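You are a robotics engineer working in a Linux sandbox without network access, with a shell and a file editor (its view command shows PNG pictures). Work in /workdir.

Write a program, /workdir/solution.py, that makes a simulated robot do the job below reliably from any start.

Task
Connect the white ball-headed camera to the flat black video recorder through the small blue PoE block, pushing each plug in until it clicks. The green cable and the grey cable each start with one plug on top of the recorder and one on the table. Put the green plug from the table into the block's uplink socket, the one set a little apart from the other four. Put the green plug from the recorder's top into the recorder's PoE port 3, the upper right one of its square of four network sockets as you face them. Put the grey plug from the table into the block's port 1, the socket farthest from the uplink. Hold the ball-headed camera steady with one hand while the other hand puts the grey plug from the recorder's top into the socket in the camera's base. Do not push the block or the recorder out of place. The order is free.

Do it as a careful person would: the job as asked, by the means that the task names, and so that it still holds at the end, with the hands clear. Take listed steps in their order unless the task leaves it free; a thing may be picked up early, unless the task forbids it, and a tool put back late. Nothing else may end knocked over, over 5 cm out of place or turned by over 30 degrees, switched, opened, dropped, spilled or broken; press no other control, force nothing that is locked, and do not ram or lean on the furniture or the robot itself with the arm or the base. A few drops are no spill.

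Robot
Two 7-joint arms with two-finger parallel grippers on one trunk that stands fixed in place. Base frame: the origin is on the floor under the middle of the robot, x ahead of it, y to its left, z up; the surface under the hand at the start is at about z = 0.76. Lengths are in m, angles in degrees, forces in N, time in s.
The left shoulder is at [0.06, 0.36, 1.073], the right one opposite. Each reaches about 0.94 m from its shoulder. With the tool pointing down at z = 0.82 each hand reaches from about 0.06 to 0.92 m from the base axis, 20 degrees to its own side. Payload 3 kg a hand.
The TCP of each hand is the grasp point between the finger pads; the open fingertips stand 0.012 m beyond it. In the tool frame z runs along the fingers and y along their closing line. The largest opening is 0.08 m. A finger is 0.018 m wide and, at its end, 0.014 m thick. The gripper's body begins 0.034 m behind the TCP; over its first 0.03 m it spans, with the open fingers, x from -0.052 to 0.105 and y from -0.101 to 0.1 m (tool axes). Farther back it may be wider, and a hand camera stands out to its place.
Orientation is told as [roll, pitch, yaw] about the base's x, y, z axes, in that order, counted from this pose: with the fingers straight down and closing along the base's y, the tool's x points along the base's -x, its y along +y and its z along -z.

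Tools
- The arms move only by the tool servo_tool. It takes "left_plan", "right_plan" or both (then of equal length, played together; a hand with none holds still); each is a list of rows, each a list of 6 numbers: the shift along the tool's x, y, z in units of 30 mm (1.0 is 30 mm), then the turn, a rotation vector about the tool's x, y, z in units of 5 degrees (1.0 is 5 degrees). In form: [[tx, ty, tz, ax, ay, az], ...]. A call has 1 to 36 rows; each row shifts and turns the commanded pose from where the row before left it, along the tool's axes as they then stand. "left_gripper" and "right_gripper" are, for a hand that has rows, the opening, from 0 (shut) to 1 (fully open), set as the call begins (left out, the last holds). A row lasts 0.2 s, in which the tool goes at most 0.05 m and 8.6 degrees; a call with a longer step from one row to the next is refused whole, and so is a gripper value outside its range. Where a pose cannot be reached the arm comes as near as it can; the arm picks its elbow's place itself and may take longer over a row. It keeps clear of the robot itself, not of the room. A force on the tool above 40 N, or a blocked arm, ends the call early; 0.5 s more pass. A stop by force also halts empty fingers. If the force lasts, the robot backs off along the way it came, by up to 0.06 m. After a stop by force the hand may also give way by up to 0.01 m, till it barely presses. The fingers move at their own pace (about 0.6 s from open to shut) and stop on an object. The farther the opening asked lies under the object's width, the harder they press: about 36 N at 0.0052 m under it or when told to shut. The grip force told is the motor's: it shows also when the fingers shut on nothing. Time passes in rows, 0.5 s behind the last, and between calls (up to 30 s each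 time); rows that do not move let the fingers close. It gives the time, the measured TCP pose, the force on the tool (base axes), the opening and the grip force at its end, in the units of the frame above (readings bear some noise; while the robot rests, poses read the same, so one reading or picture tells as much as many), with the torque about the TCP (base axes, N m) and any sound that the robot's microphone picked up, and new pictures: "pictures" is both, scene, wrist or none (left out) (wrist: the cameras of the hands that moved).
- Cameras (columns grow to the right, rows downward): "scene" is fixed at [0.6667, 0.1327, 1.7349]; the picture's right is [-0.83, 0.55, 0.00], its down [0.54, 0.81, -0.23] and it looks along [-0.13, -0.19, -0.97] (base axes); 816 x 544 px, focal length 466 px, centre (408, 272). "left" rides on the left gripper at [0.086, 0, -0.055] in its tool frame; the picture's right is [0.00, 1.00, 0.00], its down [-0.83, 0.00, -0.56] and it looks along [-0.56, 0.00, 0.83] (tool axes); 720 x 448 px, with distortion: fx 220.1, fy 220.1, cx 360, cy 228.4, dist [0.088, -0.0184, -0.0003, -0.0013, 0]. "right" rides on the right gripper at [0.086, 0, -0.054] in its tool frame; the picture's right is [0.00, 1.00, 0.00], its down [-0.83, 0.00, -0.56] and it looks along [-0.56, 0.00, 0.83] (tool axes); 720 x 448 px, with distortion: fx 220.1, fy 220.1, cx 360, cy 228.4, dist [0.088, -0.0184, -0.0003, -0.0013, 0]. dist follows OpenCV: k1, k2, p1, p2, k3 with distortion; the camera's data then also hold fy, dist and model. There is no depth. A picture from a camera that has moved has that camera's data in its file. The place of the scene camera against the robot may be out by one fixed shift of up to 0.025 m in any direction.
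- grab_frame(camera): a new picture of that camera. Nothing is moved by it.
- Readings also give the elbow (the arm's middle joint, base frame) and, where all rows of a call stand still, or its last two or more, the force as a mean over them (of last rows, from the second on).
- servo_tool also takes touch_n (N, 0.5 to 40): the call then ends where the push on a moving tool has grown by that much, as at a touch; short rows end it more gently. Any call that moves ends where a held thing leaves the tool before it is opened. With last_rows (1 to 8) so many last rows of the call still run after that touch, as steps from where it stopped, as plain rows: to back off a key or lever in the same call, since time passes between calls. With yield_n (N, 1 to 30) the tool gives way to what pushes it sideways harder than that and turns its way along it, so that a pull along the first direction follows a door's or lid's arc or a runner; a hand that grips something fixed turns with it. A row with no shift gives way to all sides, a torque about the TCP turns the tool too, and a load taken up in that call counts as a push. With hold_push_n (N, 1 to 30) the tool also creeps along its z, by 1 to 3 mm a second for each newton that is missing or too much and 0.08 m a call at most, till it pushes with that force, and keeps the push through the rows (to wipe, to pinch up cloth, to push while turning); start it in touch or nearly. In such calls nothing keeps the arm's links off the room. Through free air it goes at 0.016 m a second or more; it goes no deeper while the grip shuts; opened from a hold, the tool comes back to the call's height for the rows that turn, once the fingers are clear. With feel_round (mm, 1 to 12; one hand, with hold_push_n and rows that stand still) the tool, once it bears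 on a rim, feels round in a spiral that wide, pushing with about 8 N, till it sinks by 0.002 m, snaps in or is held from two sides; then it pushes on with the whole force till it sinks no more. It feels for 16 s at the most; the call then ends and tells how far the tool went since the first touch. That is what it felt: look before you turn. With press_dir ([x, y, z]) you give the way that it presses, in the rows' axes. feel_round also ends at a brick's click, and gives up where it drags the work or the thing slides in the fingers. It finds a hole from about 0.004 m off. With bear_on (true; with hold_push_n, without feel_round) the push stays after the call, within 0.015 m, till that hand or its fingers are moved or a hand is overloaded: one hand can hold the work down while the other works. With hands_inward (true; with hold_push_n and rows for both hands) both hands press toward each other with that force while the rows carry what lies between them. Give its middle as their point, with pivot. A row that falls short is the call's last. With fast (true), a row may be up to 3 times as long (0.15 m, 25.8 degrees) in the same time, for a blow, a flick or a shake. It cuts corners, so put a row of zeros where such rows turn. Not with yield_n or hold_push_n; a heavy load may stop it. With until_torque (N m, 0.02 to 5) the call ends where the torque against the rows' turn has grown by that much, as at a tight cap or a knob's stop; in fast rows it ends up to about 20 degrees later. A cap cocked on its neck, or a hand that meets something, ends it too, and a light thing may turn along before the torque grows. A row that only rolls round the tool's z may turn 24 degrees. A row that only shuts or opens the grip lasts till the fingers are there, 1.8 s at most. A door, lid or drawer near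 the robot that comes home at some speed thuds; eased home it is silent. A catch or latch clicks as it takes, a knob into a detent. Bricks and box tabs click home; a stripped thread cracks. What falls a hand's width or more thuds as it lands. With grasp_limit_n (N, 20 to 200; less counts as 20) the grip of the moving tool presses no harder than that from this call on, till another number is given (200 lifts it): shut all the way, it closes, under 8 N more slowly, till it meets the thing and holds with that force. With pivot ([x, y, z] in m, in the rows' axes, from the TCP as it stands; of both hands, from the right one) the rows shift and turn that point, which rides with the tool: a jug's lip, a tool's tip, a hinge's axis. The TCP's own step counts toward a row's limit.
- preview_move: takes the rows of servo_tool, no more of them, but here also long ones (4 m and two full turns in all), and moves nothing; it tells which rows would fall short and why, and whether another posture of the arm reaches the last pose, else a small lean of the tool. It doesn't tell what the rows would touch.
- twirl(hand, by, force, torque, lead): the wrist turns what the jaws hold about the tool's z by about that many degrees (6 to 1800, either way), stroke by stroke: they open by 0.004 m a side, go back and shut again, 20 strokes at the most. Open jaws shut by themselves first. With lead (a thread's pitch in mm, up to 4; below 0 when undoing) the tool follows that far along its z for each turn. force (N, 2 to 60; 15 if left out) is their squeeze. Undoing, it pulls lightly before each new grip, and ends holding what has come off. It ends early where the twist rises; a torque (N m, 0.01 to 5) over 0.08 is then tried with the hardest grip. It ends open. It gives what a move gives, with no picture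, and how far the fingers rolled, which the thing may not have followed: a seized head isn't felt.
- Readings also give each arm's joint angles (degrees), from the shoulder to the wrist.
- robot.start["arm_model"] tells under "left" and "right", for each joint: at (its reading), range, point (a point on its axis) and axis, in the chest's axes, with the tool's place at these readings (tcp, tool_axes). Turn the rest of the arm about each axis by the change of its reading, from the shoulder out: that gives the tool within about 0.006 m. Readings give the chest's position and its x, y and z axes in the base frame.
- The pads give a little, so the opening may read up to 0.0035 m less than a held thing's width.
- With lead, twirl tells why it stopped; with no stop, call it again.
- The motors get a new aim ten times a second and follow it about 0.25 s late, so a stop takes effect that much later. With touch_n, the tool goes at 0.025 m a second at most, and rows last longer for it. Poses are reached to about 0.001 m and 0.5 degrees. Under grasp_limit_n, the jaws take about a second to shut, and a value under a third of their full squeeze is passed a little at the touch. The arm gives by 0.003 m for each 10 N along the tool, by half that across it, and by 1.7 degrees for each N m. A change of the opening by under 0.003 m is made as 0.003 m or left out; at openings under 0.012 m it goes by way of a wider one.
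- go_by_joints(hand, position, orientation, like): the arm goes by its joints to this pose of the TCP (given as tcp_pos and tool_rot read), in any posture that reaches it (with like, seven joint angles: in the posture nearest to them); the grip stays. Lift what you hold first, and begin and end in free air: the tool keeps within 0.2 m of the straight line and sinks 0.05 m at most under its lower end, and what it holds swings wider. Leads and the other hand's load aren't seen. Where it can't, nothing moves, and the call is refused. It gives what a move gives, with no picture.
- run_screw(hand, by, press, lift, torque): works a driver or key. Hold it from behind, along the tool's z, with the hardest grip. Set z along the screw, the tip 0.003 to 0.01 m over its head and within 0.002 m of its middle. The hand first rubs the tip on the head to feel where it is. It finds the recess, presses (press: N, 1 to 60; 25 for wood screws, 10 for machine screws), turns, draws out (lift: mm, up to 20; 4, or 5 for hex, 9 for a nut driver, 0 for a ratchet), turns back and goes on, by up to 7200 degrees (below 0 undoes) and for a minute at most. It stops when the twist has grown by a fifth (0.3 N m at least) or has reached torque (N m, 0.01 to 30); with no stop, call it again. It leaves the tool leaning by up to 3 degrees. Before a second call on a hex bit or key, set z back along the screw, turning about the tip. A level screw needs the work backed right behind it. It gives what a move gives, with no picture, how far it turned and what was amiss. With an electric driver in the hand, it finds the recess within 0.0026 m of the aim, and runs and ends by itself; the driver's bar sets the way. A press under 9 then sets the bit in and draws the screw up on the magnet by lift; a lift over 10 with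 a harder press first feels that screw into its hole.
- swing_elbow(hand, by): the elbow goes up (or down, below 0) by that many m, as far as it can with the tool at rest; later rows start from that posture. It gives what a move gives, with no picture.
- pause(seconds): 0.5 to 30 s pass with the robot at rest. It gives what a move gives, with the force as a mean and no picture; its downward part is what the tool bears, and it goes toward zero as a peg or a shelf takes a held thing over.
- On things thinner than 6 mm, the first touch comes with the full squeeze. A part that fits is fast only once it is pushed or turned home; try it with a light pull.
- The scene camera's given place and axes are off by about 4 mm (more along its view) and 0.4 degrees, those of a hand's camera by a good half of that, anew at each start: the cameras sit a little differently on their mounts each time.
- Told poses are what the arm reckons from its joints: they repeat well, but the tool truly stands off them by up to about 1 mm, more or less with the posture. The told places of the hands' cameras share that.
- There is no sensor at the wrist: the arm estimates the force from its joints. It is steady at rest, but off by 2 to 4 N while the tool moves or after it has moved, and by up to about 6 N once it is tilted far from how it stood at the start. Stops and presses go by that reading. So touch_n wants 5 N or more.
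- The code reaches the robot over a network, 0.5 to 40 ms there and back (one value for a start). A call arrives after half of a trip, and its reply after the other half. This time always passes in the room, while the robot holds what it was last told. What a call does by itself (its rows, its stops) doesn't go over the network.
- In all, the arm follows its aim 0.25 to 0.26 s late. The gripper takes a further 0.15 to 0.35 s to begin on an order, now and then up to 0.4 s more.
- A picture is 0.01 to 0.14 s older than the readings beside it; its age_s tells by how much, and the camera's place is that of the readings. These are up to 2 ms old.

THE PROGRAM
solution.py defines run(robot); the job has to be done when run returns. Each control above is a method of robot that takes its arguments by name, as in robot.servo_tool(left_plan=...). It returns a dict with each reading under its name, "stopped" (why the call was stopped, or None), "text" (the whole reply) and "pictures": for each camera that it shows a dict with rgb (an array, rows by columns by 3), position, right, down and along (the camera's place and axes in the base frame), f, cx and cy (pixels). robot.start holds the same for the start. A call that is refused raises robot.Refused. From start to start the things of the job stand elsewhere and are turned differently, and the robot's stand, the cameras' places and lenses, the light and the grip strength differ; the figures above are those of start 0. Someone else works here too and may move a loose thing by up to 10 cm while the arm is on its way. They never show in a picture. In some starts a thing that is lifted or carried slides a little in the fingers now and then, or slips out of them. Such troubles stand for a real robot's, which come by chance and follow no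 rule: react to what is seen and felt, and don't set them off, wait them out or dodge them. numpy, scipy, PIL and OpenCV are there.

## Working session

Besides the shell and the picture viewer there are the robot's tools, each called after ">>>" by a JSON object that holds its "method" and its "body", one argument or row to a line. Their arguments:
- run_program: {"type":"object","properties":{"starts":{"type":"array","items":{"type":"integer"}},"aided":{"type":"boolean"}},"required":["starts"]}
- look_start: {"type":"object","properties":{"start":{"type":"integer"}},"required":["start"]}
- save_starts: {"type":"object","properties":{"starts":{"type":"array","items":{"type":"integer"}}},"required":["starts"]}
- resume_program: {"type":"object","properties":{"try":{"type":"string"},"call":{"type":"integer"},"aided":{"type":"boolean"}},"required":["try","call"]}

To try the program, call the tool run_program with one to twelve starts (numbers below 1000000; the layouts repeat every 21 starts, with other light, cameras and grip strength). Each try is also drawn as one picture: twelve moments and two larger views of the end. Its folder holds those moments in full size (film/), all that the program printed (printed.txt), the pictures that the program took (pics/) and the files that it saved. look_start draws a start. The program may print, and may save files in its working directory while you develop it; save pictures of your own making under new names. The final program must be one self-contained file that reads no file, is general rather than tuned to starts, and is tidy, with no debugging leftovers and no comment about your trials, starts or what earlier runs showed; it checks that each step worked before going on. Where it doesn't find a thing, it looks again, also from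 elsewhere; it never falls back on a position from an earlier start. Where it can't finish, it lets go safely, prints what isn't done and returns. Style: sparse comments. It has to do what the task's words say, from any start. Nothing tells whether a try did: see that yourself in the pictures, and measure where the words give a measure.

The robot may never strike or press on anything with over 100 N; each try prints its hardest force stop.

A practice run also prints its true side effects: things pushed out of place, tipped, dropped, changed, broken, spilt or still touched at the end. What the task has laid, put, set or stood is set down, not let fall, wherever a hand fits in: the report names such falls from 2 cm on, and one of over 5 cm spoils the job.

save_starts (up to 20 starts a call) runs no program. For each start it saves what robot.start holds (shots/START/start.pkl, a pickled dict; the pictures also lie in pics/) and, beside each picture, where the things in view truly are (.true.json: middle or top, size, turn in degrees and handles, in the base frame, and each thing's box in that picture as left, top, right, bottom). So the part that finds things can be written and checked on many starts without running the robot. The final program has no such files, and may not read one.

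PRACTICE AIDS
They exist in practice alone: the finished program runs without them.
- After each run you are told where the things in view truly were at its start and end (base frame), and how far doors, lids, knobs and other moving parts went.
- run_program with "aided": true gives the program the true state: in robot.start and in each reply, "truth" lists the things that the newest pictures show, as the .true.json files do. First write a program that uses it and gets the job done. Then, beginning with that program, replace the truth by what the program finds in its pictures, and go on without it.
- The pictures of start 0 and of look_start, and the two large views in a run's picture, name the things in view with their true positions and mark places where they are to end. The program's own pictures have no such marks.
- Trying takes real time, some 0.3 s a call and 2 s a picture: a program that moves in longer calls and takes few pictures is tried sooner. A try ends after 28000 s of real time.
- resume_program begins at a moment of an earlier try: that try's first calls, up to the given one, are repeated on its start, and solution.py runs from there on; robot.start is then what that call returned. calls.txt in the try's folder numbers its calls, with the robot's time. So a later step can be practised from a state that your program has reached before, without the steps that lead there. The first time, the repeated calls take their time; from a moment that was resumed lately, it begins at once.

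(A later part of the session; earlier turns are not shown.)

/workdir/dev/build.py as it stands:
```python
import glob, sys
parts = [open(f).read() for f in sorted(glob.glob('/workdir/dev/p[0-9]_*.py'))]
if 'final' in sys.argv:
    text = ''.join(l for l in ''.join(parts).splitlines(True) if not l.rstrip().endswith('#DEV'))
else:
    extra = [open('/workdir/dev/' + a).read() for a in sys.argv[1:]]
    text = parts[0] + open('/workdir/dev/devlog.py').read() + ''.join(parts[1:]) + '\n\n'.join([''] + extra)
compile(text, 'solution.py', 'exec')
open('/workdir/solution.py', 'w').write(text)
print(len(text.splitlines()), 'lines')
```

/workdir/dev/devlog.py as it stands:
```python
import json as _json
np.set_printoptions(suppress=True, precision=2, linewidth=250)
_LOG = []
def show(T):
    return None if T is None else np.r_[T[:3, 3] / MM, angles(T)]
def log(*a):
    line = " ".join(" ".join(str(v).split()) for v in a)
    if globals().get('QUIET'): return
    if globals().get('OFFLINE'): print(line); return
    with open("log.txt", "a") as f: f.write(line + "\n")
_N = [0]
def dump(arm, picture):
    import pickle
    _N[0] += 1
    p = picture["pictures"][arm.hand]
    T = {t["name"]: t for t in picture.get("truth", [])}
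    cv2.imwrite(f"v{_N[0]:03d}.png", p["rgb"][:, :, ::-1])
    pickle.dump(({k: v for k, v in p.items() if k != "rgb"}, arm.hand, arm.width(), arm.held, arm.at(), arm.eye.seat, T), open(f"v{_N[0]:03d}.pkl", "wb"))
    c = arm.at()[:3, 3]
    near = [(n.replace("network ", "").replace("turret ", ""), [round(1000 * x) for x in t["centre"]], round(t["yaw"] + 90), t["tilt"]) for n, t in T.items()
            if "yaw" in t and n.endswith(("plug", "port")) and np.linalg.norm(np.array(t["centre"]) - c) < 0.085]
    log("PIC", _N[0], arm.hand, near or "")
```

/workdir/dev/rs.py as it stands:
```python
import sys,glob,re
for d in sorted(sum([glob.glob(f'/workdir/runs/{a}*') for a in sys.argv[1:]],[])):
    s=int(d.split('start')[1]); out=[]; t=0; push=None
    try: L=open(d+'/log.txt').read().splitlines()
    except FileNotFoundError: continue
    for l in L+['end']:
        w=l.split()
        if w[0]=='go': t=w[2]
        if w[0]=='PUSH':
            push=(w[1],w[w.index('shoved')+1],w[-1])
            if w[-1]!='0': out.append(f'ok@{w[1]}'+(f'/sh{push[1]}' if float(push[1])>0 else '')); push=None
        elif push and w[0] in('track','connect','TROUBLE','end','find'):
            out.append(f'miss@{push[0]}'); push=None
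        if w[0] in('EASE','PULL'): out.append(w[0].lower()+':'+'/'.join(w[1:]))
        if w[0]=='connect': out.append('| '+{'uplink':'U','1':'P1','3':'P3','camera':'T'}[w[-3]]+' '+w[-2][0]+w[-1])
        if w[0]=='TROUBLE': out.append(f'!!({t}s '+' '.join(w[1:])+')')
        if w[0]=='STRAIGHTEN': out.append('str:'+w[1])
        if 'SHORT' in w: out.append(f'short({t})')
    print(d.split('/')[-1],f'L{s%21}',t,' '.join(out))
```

>>> {"method": "run_program", "body": {
  "starts": [22,85,148],
  "aided": true
}}

```text
start 22: the program ran to its end; ended at 227 s after 97 calls; force stops 0; side effects: none; picture: runs/044_start22/film.png
truly, at the start (base frame, m): second green network plug middle [0.72, 0.13, 0.765], turned -90.0 degrees; poe block uplink port middle [0.843, 0.159, 0.774], turned -90.0 degrees; first green network plug middle [0.691, -0.356, 0.813], turned -55.0 degrees; second grey network plug middle [0.69, 0.24, 0.765], turned -90.0 degrees; first poe block port middle [0.843, 0.249, 0.774], turned -90.0 degrees; turret camera middle [0.604, -0.022, 0.776], turned 85.0 degrees; first grey network plug middle [0.67, -0.23, 0.812], turned -91.0 degrees; camera adapter lead middle [0.588, 0.32, 0.771]; camera power plug middle [0.67, 0.34, 0.765], turned 180.0 degrees; second grey network plug latch middle [0.704, 0.24, 0.77], turned to -0.0 degrees (shut 0.0, open 8.0); recorder poe adapter lead middle [0.541, 0.317, 0.765]; recorder poe adapter middle [0.58, 0.474, 0.809], turned -90.0 degrees; camera adapter middle [0.72, 0.478, 0.805], turned -90.0 degrees; first grey network plug latch middle [0.683, -0.23, 0.817], turned to -0.0 degrees (shut 0.0, open 8.0); recorder poe power plug middle [0.5, 0.36, 0.765], turned 180.0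 degrees; second left outlet switch middle [0.676, 0.49, 0.801], turned to 12.0 degrees (shut -12.0, open 12.0)
truly, at the end (base frame, m): second green network plug middle [0.72, 0.13, 0.765], turned -90.0 degrees; poe block uplink port middle [0.843, 0.159, 0.774], turned -90.0 degrees; first green network plug middle [0.61, -0.304, 0.79], turned -55.0 degrees; third poe port middle [0.625, -0.294, 0.791], turned -55.0 degrees; second grey network plug middle [0.69, 0.24, 0.765], turned -90.0 degrees; first poe block port middle [0.843, 0.249, 0.774], turned -90.0 degrees; turret camera middle [0.604, -0.022, 0.776], turned 85.0 degrees; first grey network plug middle [0.67, -0.23, 0.812], turned -91.0 degrees; first left outlet switch middle [0.536, 0.49, 0.801], turned to 12.0 degrees (shut -12.0, open 12.0); recorder poe adapter middle [0.58, 0.474, 0.809], turned -90.0 degrees; recorder poe power plug middle [0.5, 0.36, 0.765], turned 180.0 degrees; recorder poe adapter lead middle [0.541, 0.317, 0.765]; camera adapter lead middle [0.588, 0.32, 0.771]; second left outlet switch middle [0.676, 0.49, 0.801], turned to 12.0 degrees (shut -12.0, open 12.0); camera power plug middle [0.67, 0.34, 0.765], turned 180.0 degrees; camera adapter middle [0.72, 0.478, 0.805], turned -90.0 degrees
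truly, parts that move: second grey network plug latch turns from 0 (shut) to 8 (open) degrees: -0 at the start, -0 to -0 on the way, -0 at the end; first grey network plug latch turns from 0 (shut) to 8 (open) degrees: -0 at the start, -0 to -0 on the way, -0 at the end; second left outlet switch turns from -12 (shut) to 12 (open) degrees: 12 at the start, 12 to 12 on the way, 12 at the end; second green network plug latch turns from 0 (shut) to 8 (open) degrees: -0 at the start, -0 to -0 on the way, -0 at the end; turret camera head turns from 0 (shut) to 60 (open) degrees: -0 at the start, -0 to -0 on the way, -0 at the end; first green network plug latch turns from 0 (shut) to 8 (open) degrees: -0 at the start, -0 to -0 on the way, -0 at the end; first left outlet switch turns from -12 (shut) to 12 (open) degrees: 12 at the start, 12 to 12 on the way, 12 at the end; recorder power switch turns from -12 (shut) to 12 (open) degrees: -12 at the start, -12 to -12 on the way, -12 at the end
Trouble with the grey plug from the recorder in the camera: no hand reaches both the plug and its socket.
Trouble with the grey plug from the recorder in the camera: no hand reaches both the plug and its socket.
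Trouble with the grey plug from the recorder in the camera: no hand reaches both the plug and its socket.
Trouble with the grey plug from the recorder in the camera: no hand reaches both the plug and its socket.
Trouble with the grey plug from the recorder in the camera: no hand reaches both the plug and its socket.
Trouble with the grey plug from the recorder in the camera: no hand reaches both the plug and its socket.
Trouble with the grey plug from the recorder in the camera: no hand reaches both the plug and its socket.
Trouble with the grey plug from the recorder in the camera: no hand reaches both the plug and its socket.
NOT done: the grey plug from the recorder in the camera

start 85: the program ran to its end; ended at 226 s after 96 calls; force stops 0; side effects: none; picture: runs/044_start85/film.png
truly, at the start (base frame, m): second green network plug middle [0.72, 0.13, 0.765], turned -90.0 degrees; poe block uplink port middle [0.843, 0.159, 0.774], turned -90.0 degrees; first green network plug middle [0.692, -0.356, 0.813], turned -55.0 degrees; third poe port middle [0.625, -0.294, 0.791], turned -55.0 degrees; second grey network plug middle [0.69, 0.24, 0.765], turned -90.0 degrees; first poe block port middle [0.843, 0.249, 0.774], turned -90.0 degrees; turret camera middle [0.604, -0.022, 0.776], turned 85.0 degrees; first grey network plug middle [0.67, -0.23, 0.812], turned -90.0 degrees; first grey network plug latch middle [0.683, -0.23, 0.817], turned to -0.0 degrees (shut 0.0, open 8.0); first green network plug latch middle [0.702, -0.348, 0.819], turned to -0.0 degrees (shut 0.0, open 8.0); grey network cable middle [0.593, -0.192, 0.78]; camera adapter lead middle [0.588, 0.32, 0.771]; recorder poe adapter lead middle [0.541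, 0.318, 0.765]; recorder poe power plug middle [0.5, 0.36, 0.765], turned 180.0 degrees; recorder poe adapter middle [0.58, 0.474, 0.809], turned -90.0 degrees; green network cable middle [0.762, -0.18, 0.789]
truly, at the end (base frame, m): second green network plug middle [0.72, 0.13, 0.765], turned -90.0 degrees; poe block uplink port middle [0.843, 0.159, 0.774], turned -90.0 degrees; first green network plug middle [0.611, -0.304, 0.79], turned -55.0 degrees; second grey network plug middle [0.69, 0.24, 0.765], turned -90.0 degrees; first poe block port middle [0.843, 0.249, 0.774], turned -90.0 degrees; turret camera middle [0.604, -0.022, 0.776], turned 85.0 degrees; first grey network plug middle [0.669, -0.231, 0.812], turned -92.0 degrees; first left outlet switch middle [0.536, 0.49, 0.801], turned to 12.0 degrees (shut -12.0, open 12.0); recorder poe adapter middle [0.58, 0.474, 0.809], turned -90.0 degrees; recorder poe power plug middle [0.5, 0.36, 0.765], turned 180.0 degrees; recorder poe adapter lead middle [0.541, 0.318, 0.765]; camera adapter lead middle [0.588, 0.32, 0.771]; second left outlet switch middle [0.676, 0.49, 0.801], turned to 12.0 degrees (shut -12.0, open 12.0); camera power plug middle [0.67, 0.34, 0.765], turned 180.0 degrees; camera adapter middle [0.72, 0.478, 0.805], turned -90.0 degrees; grey network cable middle [0.595, -0.187, 0.78]
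truly, parts that move: first grey network plug latch turns from 0 (shut) to 8 (open) degrees: -0 at the start, -0 to -0 on the way, -0 at the end; first green network plug latch turns from 0 (shut) to 8 (open) degrees: -0 at the start, -0 to -0 on the way, -0 at the end; second grey network plug latch turns from 0 (shut) to 8 (open) degrees: -0 at the start, -0 to -0 on the way, -0 at the end; second green network plug latch turns from 0 (shut) to 8 (open) degrees: -0 at the start, -0 to -0 on the way, -0 at the end; turret camera head turns from 0 (shut) to 60 (open) degrees: -0 at the start, -0 to -0 on the way, -0 at the end; first left outlet switch turns from -12 (shut) to 12 (open) degrees: 12 at the start, 12 to 12 on the way, 12 at the end; recorder power switch turns from -12 (shut) to 12 (open) degrees: -12 at the start, -12 to -12 on the way, -12 at the end; second left outlet switch turns from -12 (shut) to 12 (open) degrees: 12 at the start, 12 to 12 on the way, 12 at the end
Trouble with the grey plug from the recorder in the camera: the right hand was stopped on its way.
Trouble with the grey plug from the recorder in the camera: no hand reaches both the plug and its socket.
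Trouble with the grey plug from the recorder in the camera: no hand reaches both the plug and its socket.
Trouble with the grey plug from the recorder in the camera: no hand reaches both the plug and its socket.
Trouble with the grey plug from the recorder in the camera: no hand reaches both the plug and its socket.
Trouble with the grey plug from the recorder in the camera: no hand reaches both the plug and its socket.
Trouble with the grey plug from the recorder in the camera: no hand reaches both the plug and its socket.
Trouble with the grey plug from the recorder in the camera: no hand reaches both the plug and its socket.
NOT done: the grey plug from the recorder in the camera

start 148: the program ran to its end; ended at 228 s after 118 calls; force stops 0; side effects: none; picture: runs/044_start148/film.png
truly, at the start (base frame, m): second green network plug middle [0.72, 0.13, 0.765], turned -90.0 degrees; poe block uplink port middle [0.843, 0.159, 0.774], turned -90.0 degrees; first green network plug middle [0.691, -0.356, 0.813], turned -55.0 degrees; third poe port middle [0.625, -0.294, 0.791], turned -55.0 degrees; second grey network plug middle [0.69, 0.24, 0.765], turned -90.0 degrees; first poe block port middle [0.843, 0.249, 0.774], turned -90.0 degrees; turret camera middle [0.604, -0.022, 0.776], turned 85.0 degrees; first grey network plug middle [0.67, -0.23, 0.812], turned -91.0 degrees; grey network cable middle [0.593, -0.192, 0.78]; first grey network plug latch middle [0.683, -0.23, 0.817], turned to -0.0 degrees (shut 0.0, open 8.0); turret camera head middle [0.597, -0.021, 0.817], turned to -0.0 degrees (shut 0.0, open 60.0); camera adapter lead middle [0.588, 0.32, 0.771]; first green network plug latch middle [0.702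, -0.348, 0.819], turned to -0.0 degrees (shut 0.0, open 8.0); recorder poe adapter lead middle [0.541, 0.317, 0.765]; recorder poe power plug middle [0.5, 0.36, 0.765], turned 180.0 degrees; second grey network plug latch middle [0.704, 0.24, 0.77], turned to -0.0 degrees (shut 0.0, open 8.0)
truly, at the end (base frame, m): second green network plug middle [0.72, 0.13, 0.765], turned -90.0 degrees; poe block uplink port middle [0.843, 0.159, 0.774], turned -90.0 degrees; first green network plug middle [0.611, -0.304, 0.79], turned -55.0 degrees; third poe port middle [0.625, -0.294, 0.791], turned -55.0 degrees; second grey network plug middle [0.691, 0.241, 0.765], turned -91.0 degrees; first poe block port middle [0.843, 0.249, 0.774], turned -90.0 degrees; turret camera middle [0.604, -0.022, 0.777], turned 84.0 degrees; first grey network plug middle [0.665, -0.028, 0.77], turned 84.0 degrees; first left outlet switch middle [0.536, 0.49, 0.801], turned to 12.0 degrees (shut -12.0, open 12.0); recorder poe adapter middle [0.58, 0.474, 0.809], turned -90.0 degrees; recorder poe power plug middle [0.5, 0.36, 0.765], turned 180.0 degrees; recorder poe adapter lead middle [0.541, 0.317, 0.765]; camera adapter lead middle [0.588, 0.32, 0.771]; second left outlet switch middle [0.676, 0.49, 0.801], turned to 12.0 degrees (shut -12.0, open 12.0); camera power plug middle [0.67, 0.34, 0.765], turned 180.0 degrees; camera adapter middle [0.72, 0.478, 0.805], turned -90.0 degrees
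truly, parts that move: first grey network plug latch turns from 0 (shut) to 8 (open) degrees: -0 at the start, -0 to -0 on the way, -0 at the end; turret camera head turns from 0 (shut) to 60 (open) degrees: -0 at the start, -0 to 0.8 on the way, 0.8 at the end; first green network plug latch turns from 0 (shut) to 8 (open) degrees: -0 at the start, -0 to -0 on the way, -0 at the end; second grey network plug latch turns from 0 (shut) to 8 (open) degrees: -0 at the start, -0 to -0 on the way, -0 at the end; second green network plug latch turns from 0 (shut) to 8 (open) degrees: -0 at the start, -0 to -0 on the way, -0 at the end; first left outlet switch turns from -12 (shut) to 12 (open) degrees: 12 at the start, 12 to 12 on the way, 12 at the end; recorder power switch turns from -12 (shut) to 12 (open) degrees: -12 at the start, -12 to -12 on the way, -12 at the end; second left outlet switch turns from -12 (shut) to 12 (open) degrees: 12 at the start, 12 to 12 on the way, 12 at the end
Trouble with the grey plug from the recorder in the camera: the plug sits badly in the fingers.
Trouble with the grey plug from the recorder in the camera: the plug sits badly in the fingers.
```

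```bash
cd /workdir && python3 dev/rs.py 044; for d in runs/044*; do echo $d; grep -E "^(FAKE|track rec|follow|PUSH|EASE|connect|TROUBLE)" $d/log.txt | awk '/connect the grey/{exit} 1' | cut -c1-130; done
```

```text
044_start148 L1 227.5 | P3 r14 miss@8 ok@14 | T r20 !!(88.8s the plug sits badly in the fingers) short(94.2) | T r20 !!(130.9s the plug sits badly in the fingers) | T r20 ok@14
044_start22 L1 227.3 | P3 r14 str:1.0 miss@4 ok@14/sh0.4 !!(82.6s no hand reaches both the plug and its socket) !!(101.8s no hand reaches both the plug and its socket) !!(120.7s no hand reaches both the plug and its socket) !!(139.2s no hand reaches both the plug and its socket) !!(157.4s no hand reaches both the plug and its socket) !!(175.8s no hand reaches both the plug and its socket) !!(194.3s no hand reaches both the plug and its socket) !!(212.9s no hand reaches both the plug and its socket)
044_start85 L1 226.1 | P3 r14 miss@4 ok@14/sh0.3 | T r20 short(86.2) !!(86.2s the right hand was stopped on its way) !!(101.1s no hand reaches both the plug and its socket) !!(120.0s no hand reaches both the plug and its socket) !!(138.9s no hand reaches both the plug and its socket) !!(157.0s no hand reaches both the plug and its socket) !!(175.0s no hand reaches both the plug and its socket) !!(193.7s no hand reaches both the plug and its socket) !!(212.2s no hand reaches both the plug and its socket)
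runs/044_start148
connect the green plug from the recorder in its port 3 right 14
track recorder [ 617.54 -299.76 791.2 35.1 -0.02 0.04] 0.9 2 0.62
track recorder [ 617.3 -299.92 791.39 35.15 -0.02 0.09] 0.91 3 0.66
FAKE 1.5 0
follow [ 617.29 -299.2 791.3 35.15 -0.02 0.09] 0.35
PUSH 4 nose [ 2.28 1.59 -1.62] reached 1.9 lag 1.7 shoved 0.4 F [-4.1 -0.78 -0.1 ] 0
follow [ 617.27 -299.51 791.37 35.06 -0.02 0.09] 0.35
PUSH 8 nose [ 2.55 1.2 -2.32] reached 2.3 lag 5.4 shoved 0.2 F [-14.31 -0.69 1.2 ] 0
track recorder [ 618.06 -299.38 791.09 35.06 -0.05 0.02] 0.86 2 0.65
track recorder [ 618.07 -299.31 791.02 35.21 -0.07 0.09] 0.89 3 0.67
follow [ 617.72 -299.2 791.14 34.97 -0.07 0.09] 0.35
PUSH 4 nose [ 4.14 -0.45 -0.67] reached 4.4 lag -0.1 shoved 0 F [ 0.78 0.06 -0.9 ] 0
follow [ 617.79 -299.14 791.26 34.97 -0.07 0.09] 0.35
PUSH 8 nose [ 8.05 0.08 -0.91] reached 8.2 lag -0.0 shoved 0 F [ 0.11 -0.2 -1. ] 0
follow [ 617.45 -299.3 791.31 35.02 -0.07 0.09] 0.39
PUSH 14 nose [13.53 0.02 -1.16] reached 14.0 lag 0.5 shoved 0 F [-2.43 -1.71 0.2 ] 1
runs/044_start22
connect the green plug from the recorder in its port 3 right 14
track recorder [ 617.63 -299.27 791.26 34.8 0.05 0.03] 0.9 2 0.67
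track recorder [ 617.75 -298.91 791.02 35.28 -0.02 0.07] 0.85 2 0.57
track recorder [ 617.62 -299.01 791.17 35.17 -0.02 0.05] 0.87 3 0.59
FAKE 1.5 0
follow [ 617.38 -299.06 791.26 34.96 -0.02 0.05] 0.43
PUSH 4 nose [ 1.14 1.6 -1.58] reached 1.4 lag 2.9 shoved 0 F [-12.21 0.9 0.79] 0
track recorder [ 617.58 -299.35 791.24 34.96 -0.1 -0.01] 0.85 2 0.58
track recorder [ 617.39 -299.46 791.36 35.21 -0.09 0.11] 0.88 3 0.61
follow [ 617.48 -299.08 791.33 35.36 -0.09 0.11] 0.39
PUSH 4 nose [ 4.11 0.3 -0.67] reached 3.8 lag -0.1 shoved 0.3 F [-1.58 0.02 1.9 ] 0
follow [ 617.36 -299.59 791.36 35.21 -0.09 0.11] 0.39
PUSH 8 nose [ 7.86 0.18 -1.17] reached 8.0 lag 0.1 shoved 0 F [-3.48 -1.46 0.8 ] 0
follow [ 617.65 -299.16 791.46 35.15 -0.09 0.11] 0.39
PUSH 14 nose [13.77 -0.22 -0.95] reached 13.4 lag 0.2 shoved 0.4 F [-1.61 0.16 1.9 ] 1
TROUBLE no hand reaches both the plug and its socket
TROUBLE no hand reaches both the plug and its socket
TROUBLE no hand reaches both the plug and its socket
TROUBLE no hand reaches both the plug and its socket
TROUBLE no hand reaches both the plug and its socket
TROUBLE no hand reaches both the plug and its socket
TROUBLE no hand reaches both the plug and its socket
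TROUBLE no hand reaches both the plug and its socket
runs/044_start85
connect the green plug from the recorder in its port 3 right 14
track recorder [ 617.37 -299.25 791.05 35.36 0.04 0.12] 0.96 2 0.64
track recorder [ 617.43 -299.19 790.96 35.47 0.05 0.19] 0.94 3 0.67
FAKE 1.5 0
follow [ 617.49 -299. 791.09 35.33 0.05 0.19] 0.43
PUSH 4 nose [ 1.85 1.84 -1.34] reached 1.7 lag 2.2 shoved 0.2 F [-5.58 0.79 0.7 ] 0
track recorder [ 617.35 -299.44 791.04 35.14 0.07 0.02] 0.96 2 0.69
track recorder [ 617.27 -299.5 791.11 35.24 0.06 0.11] 0.97 3 0.73
follow [ 617.5 -299.14 791.08 35.27 0.06 0.11] 0.39
PUSH 4 nose [ 3.88 0.17 -1.29] reached 3.5 lag 0.1 shoved 0.4 F [ 1.65 -0.44 -1. ] 0
follow [ 617.49 -298.87 791.25 35.01 0.06 0.11] 0.39
PUSH 8 nose [ 7.69 0.13 -1.14] reached 7.1 lag 0.3 shoved 0.5 F [-0.21 0.39 -0.7 ] 0
follow [ 617.32 -299.07 791.23 34.99 0.06 0.11] 0.39
PUSH 14 nose [14.21 -0.14 -1.55] reached 13.9 lag 0.3 shoved 0.3 F [-0.33 0.22 -3.4 ] 1
```

```bash
cd /workdir && for s in 22 85 148; do echo == $s; grep -E "^(find camera|plug grey|connect|TROUBLE|pick|hold|grip|STRAI|slip|track cam)|SHORT" runs/044_start$s/log.txt | cut -c1-220 | head -$([ $s = 148 ] && echo 60 || echo 22); done
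```

```text
== 22
find camera [592.45 -21.05 760.62 174.27 -0. 0. ] 0.69
plug grey [689.47 239.05 764.96 -0.11 -0. 0. ] 0.93
plug grey [ 668.47 -230.01 811.91 -0.59 -0. 0. ] 0.79
connect the green plug from the recorder in its port 3 right 14
pick [ 691.99 -355.67 811.97 35.29 0. -0. ] 0.87 green
grip 4 -5.2 4.3 -2.1 27.7
grip 4 3.0 4.3 0.2 28.3
STRAIGHTEN 1.0 18 0.0
slip 0.0
grip 4 -13.6 4.4 -4.1 25.8
grip 4 -13.3 4.4 -4.1 25.9
grip 4 -14.0 4.4 -4.1 26.0
grip 4 -13.4 4.4 -4.1 26.0
find camera [592.48 -21.16 761.13 174.25 -0. -0. ] 0.73
plug grey [689.34 239.01 764.94 -0.31 -0. -0. ] 0.93
plug grey [ 667.77 -229.66 811.92 -0.56 -0. 0. ] 0.79
TROUBLE no hand reaches both the plug and its socket
find camera [592.62 -21.2 760.89 174.19 -0. 0. ] 0.74
plug grey [689.75 238.88 764.94 -0.39 -0. -0. ] 0.93
plug grey [ 668.46 -229.86 811.94 -0.8 -0. 0. ] 0.78
TROUBLE no hand reaches both the plug and its socket
find camera [592.5 -21.23 760.84 174.23 -0. -0. ] 0.73
== 85
find camera [591.96 -21.01 760.14 174.48 -0. -0. ] 0.68
plug grey [688.93 239.32 764.93 -0.16 -0. -0. ] 0.93
plug grey [497.22 481.9 765.02 -84.57 -0. 0. ] 0.73
plug grey [ 667.8 -229.79 811.89 -0.43 -0. 0. ] 0.8
connect the green plug from the recorder in its port 3 right 14
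pick [ 691.51 -355.75 811.75 35.48 0. -0. ] 0.86 green
grip 4 -5.6 4.4 -2.8 25.9
grip 4 -5.5 4.4 -2.8 27.1
grip 4 -5.3 4.4 -2.8 26.9
grip 4 -5.6 4.4 -2.8 27.0
grip 4 -5.3 4.4 -2.8 27.0
find camera [591.89 -20.81 760.72 174.47 -0. 0. ] 0.73
plug grey [688.71 239.03 764.94 -0.58 -0. -0. ] 0.93
plug grey [497.07 480.94 764.98 -84.74 -0. 0. ] 0.71
plug grey [ 667.7 -229.64 811.96 -0.61 -0. -0. ] 0.8
connect the grey plug from the recorder in the camera right 20
pick [ 668.4 -230.19 811.24 -0.85 -0. 0. ] 0.79 grey
go right 86.2 [ 660.34 -230.07 822.09 -0.85 20. 0. ] err [0.06 0.97 5.01] 0.5 F [-2.2 2.6 0.9] 0.0278 0.4 stopped in row 7 (right hand): the force on the tool changed by as much as was asked; the commanded pose now lies 
TROUBLE the right hand was stopped on its way
find camera [592.08 -21.01 760.31 174.43 -0. -0. ] 0.7
plug grey [688.94 239.17 764.94 -0.5 -0. -0. ] 0.93
plug grey [497.32 481.62 765. -84.26 -0. 0. ] 0.72
== 148
find camera [ 593.49 -20.95 760.28 -178.23 -0. -0. ] 0.67
plug grey [692.32 239.23 765. -0.5 -0. 0. ] 0.92
plug grey [ 667.77 -230.62 811.91 -0.84 -0. 0. ] 0.8
connect the green plug from the recorder in its port 3 right 14
pick [ 691.6 -355.69 812.16 35.28 0. -0. ] 0.86 green
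grip 4 -5.4 4.6 -2.5 27.2
grip 4 -5.5 4.6 -2.6 27.4
grip 4 -5.3 4.6 -2.6 27.5
grip 4 -5.6 4.6 -2.6 27.3
grip 4 -5.4 4.6 -2.6 27.2
find camera [592.63 -20.95 760.63 173.86 -0. -0. ] 0.66
plug grey [691.67 239.19 764.97 -0.56 -0. 0. ] 0.92
plug grey [500.41 481.46 764.97 -86.89 -0. 0. ] 0.74
plug grey [ 667.73 -230.36 811.99 -0.75 -0. -0. ] 0.8
connect the grey plug from the recorder in the camera right 20
pick [ 668.78 -230.21 811.9 -1.25 -0. -0. ] 0.79 grey
grip 15 -5.9 5.0 1.0 10.9
TROUBLE the plug sits badly in the fingers
go right 94.2 [ 660.72 -230.03 824.75 -1.25 20. -0. ] err [0.08 0.43 2.75] 0.3 F [1.3 0.8 1. ] 0.0121 36.8 stopped in row 10 (right hand): the force on the tool changed by as much as was asked; the commanded pose now lie
find camera [592.97 -21.18 760.55 173.76 -0. -0. ] 0.71
plug grey [692.35 239.76 765. 1.23 -0. 0. ] 0.92
plug grey [501.37 481.53 765.03 -84.54 -0. 0. ] 0.71
plug grey [ 695.66 -137.43 764.93 -84.68 -0. -0. ] 0.71
plug grey [ 668.75 -229.26 811.92 0.08 -0. 0. ] 0.86
connect the grey plug from the recorder in the camera right 20
pick [ 669.91 -229.02 811.67 -1.1 -0. -0. ] 0.88 grey
grip 15 -4.3 5.2 0.5 10.4
TROUBLE the plug sits badly in the fingers
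find camera [593.5 -20.69 760.47 173.5 -0. -0. ] 0.76
plug grey [692.66 240.08 764.99 -1.35 -0. 0. ] 0.92
plug grey [ 666.84 -230.08 811.93 -2.74 -0. 0. ] 0.91
connect the grey plug from the recorder in the camera right 20
pick [ 668.59 -229.54 811.75 -2.72 -0. 0. ] 0.92 grey
grip 15 -4.0 4.7 -3.0 6.8
hold [593.85 -21.43 761.68 173.5 -0. -0. ] 1.0 20
track camera [657.14 -27.08 770.53 174.4 -0.06 -0.04] 0.76 2 0.26
grip 15 -4.0 4.7 -3.0 6.4
track camera [657.28 -27.09 770.65 174.42 -0.1 -0.02] 0.72 3 0.24
grip 15 -3.6 4.7 -3.0 6.8
```

```bash
cd /workdir && grep -A12 "connect the grey plug from the recorder" runs/044_start85/log.txt | cut -c1-160 | head -14;  grep -A14 "connect the grey plug from the recorder" runs/044_start148/log.txt | cut -c1-160 | head -16; python3 - <<'EOF'
import cv2,numpy as np,re
ims=[]
for s in (85,148):
    L=open(f'runs/044_start{s}/log.txt').read().split('connect the grey plug from the recorder')[1]
    ns=[int(n) for n in re.findall(r'PIC (\d+)',L)[:2]]
    for n in ns: ims.append(cv2.resize(cv2.imread(f'runs/044_start{s}/v{n:03d}.png')[::-1,::-1][60:330,180:540],None,fx=2,fy=2,interpolation=cv2.INTER_CUBIC))
cv2.imwrite('view/a.png',np.vstack([np.hstack(ims[:2]),np.hstack(ims[2:])]))
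EOF
```

```text
connect the grey plug from the recorder in the camera right 20
go left 78.0 [ 450. 420. 1000. 0. -0. 0.] err [0. 0.3 0.2] 0.2 F [-0.4 0.9 -1.3] 0.08 0.0    
go right 80.9 [ 717.69 -230.18 871.96 -0.61 -0. -0. ] err [0.01 0.38 0.04] 0.1 F [ 0.7 1.2 -1. ] 0.0478 0.0    
PIC 17 right [('first grey plug', [670, -230, 812], -1, 89)]
pick [ 668.4 -230.19 811.24 -0.85 -0. 0. ] 0.79 grey
room 0 20 -0.0
go right 84.2 [ 660.34 -230.07 839.09 -0.85 20. 0. ] err [ 0.26 -0.03 0.41] 0.2 F [ 1.5 0.8 -2.4] 0.0277 0.0    
grasp 20
go right 86.2 [ 660.34 -230.07 822.09 -0.85 20. 0. ] err [0.06 0.97 5.01] 0.5 F [-2.2 2.6 0.9] 0.0278 0.4 stopped in row 7 (right hand): the force on the tool c
TROUBLE the right hand was stopped on its way
go left 87.3 [ 450. 420. 1000. 0. -0. 0.] err [0.2 0.2 0.1] 0.2 F [-3.1 1.4 -0.2] 0.08 0.1    
go right 88.8 [ 660.4 -229.1 827.1 -0.9 20.2 0.5] err [-0.1 -0.2 -0.8] 0.0 F [-1.5 1.7 1.4] 0.0358 0.1    
go right 90.3 [ 660.4 -229.1 877.1 -0.9 20.2 0.5] err [ 0.2 -0.4 -0.9] 0.1 F [-0.3 0.6 -2.5] 0.0358 0.1    
connect the grey plug from the recorder in the camera right 20
go left 79.0 [ 450. 420. 1000. 0. -0. 0.] err [-0.2 0.3 -0.1] 0.3 F [0. 1.6 0.4] 0.08 0.0    
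go right 81.9 [ 717.73 -231.01 871.99 -0.75 -0. -0. ] err [ 0.37 0.31 -0.19] 0.3 F [ 0.4 -0.5 0.4] 0.048 0.0    
PIC 18 right [('first grey plug', [670, -230, 812], -1, 89)]
pick [ 668.78 -230.21 811.9 -1.25 -0. -0. ] 0.79 grey
room 0 20 -0.0
go right 85.1 [ 660.72 -230.03 839.75 -1.25 20. -0. ] err [-0.32 -0.27 0.55] 0.2 F [ 1.9 -0.6 -0.4] 0.028 0.0    
grasp 20
go right 87.0 [ 660.72 -230.03 822.75 -1.25 20. -0. ] err [0.28 0.33 4.15] 0.5 F [-1.2 -1.2 5.9] 0.0278 0.0    
go right 88.8 [ 660.71 -230.06 822.78 -1.28 20.03 -0.04] err [0.49 0.66 4.52] 0.5 F [-1. -0.6 7.9] 0.0122 36.6    
PIC 19 right [('third poe port', [625, -294, 791], 35, 90), ('first grey plug', [671, -229, 812], 2, 89)]
held [-0. 1.33 -0.03 0.19 -0.4 0. ] nose [-0. 1.41 -0.19] 0.57 1.0
grip 15 -5.9 5.0 1.0 10.9
TROUBLE the plug sits badly in the fingers
go left 90.1 [ 450. 420. 1000. 0. -0. 0.] err [-0.4 0.4 0. ] 0.3 F [0.7 3. 1.9] 0.08 0.0    
--
```

View /workdir/view/a.png

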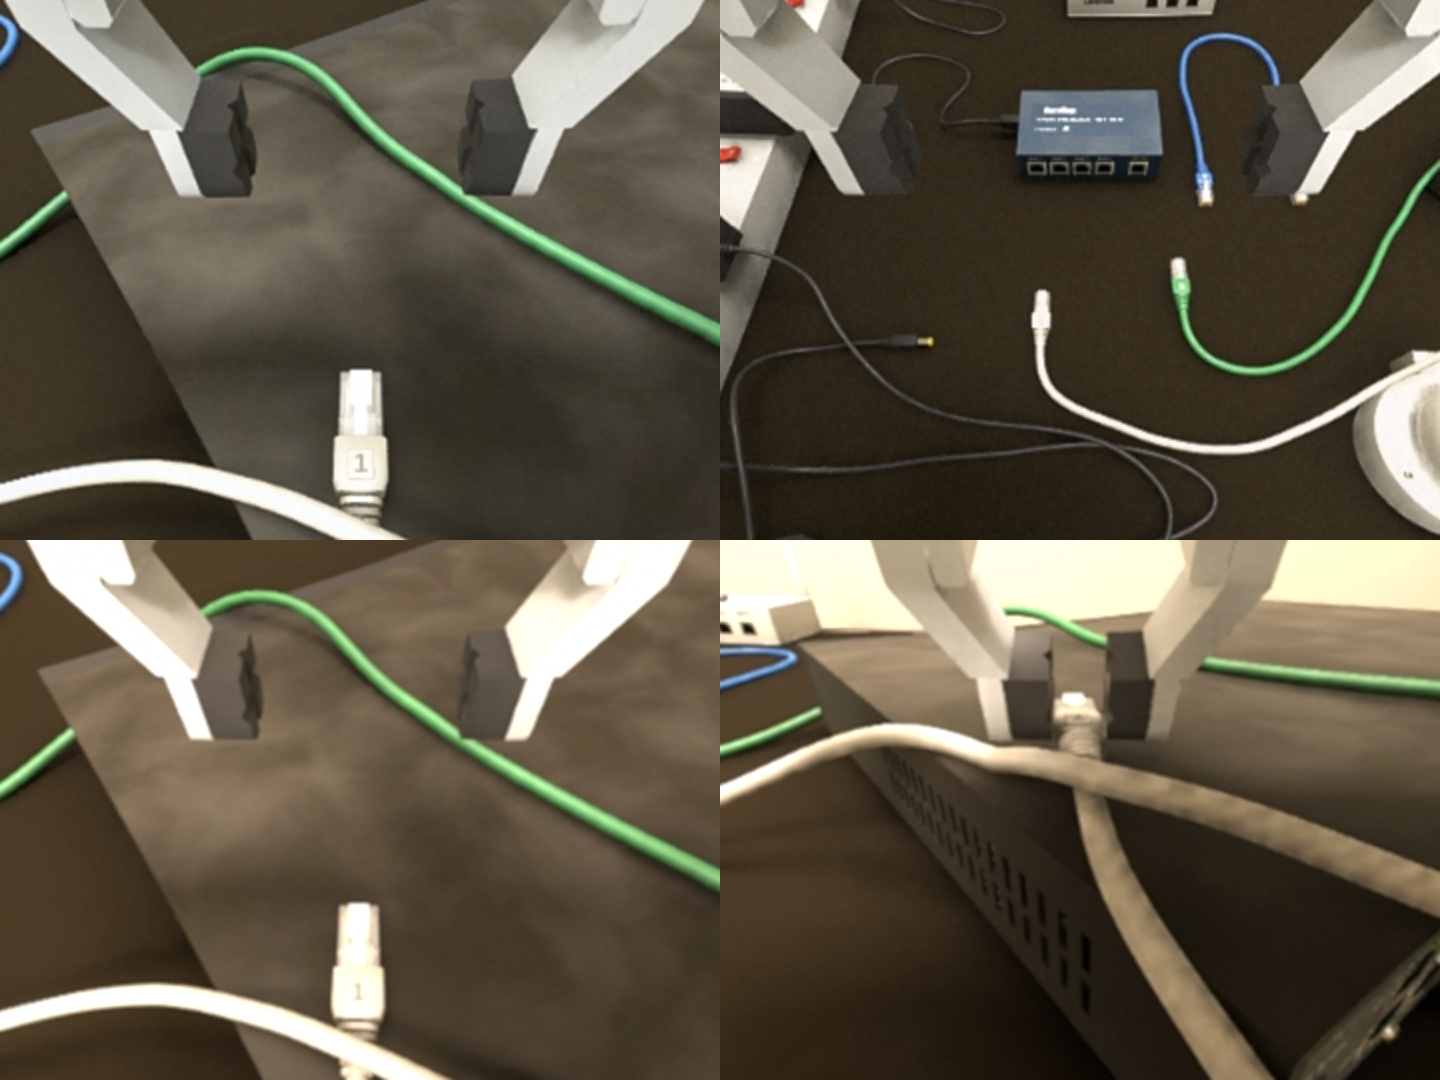

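```bash
cd /workdir; python3 dev/build.py
```

```text
1303 lines
```

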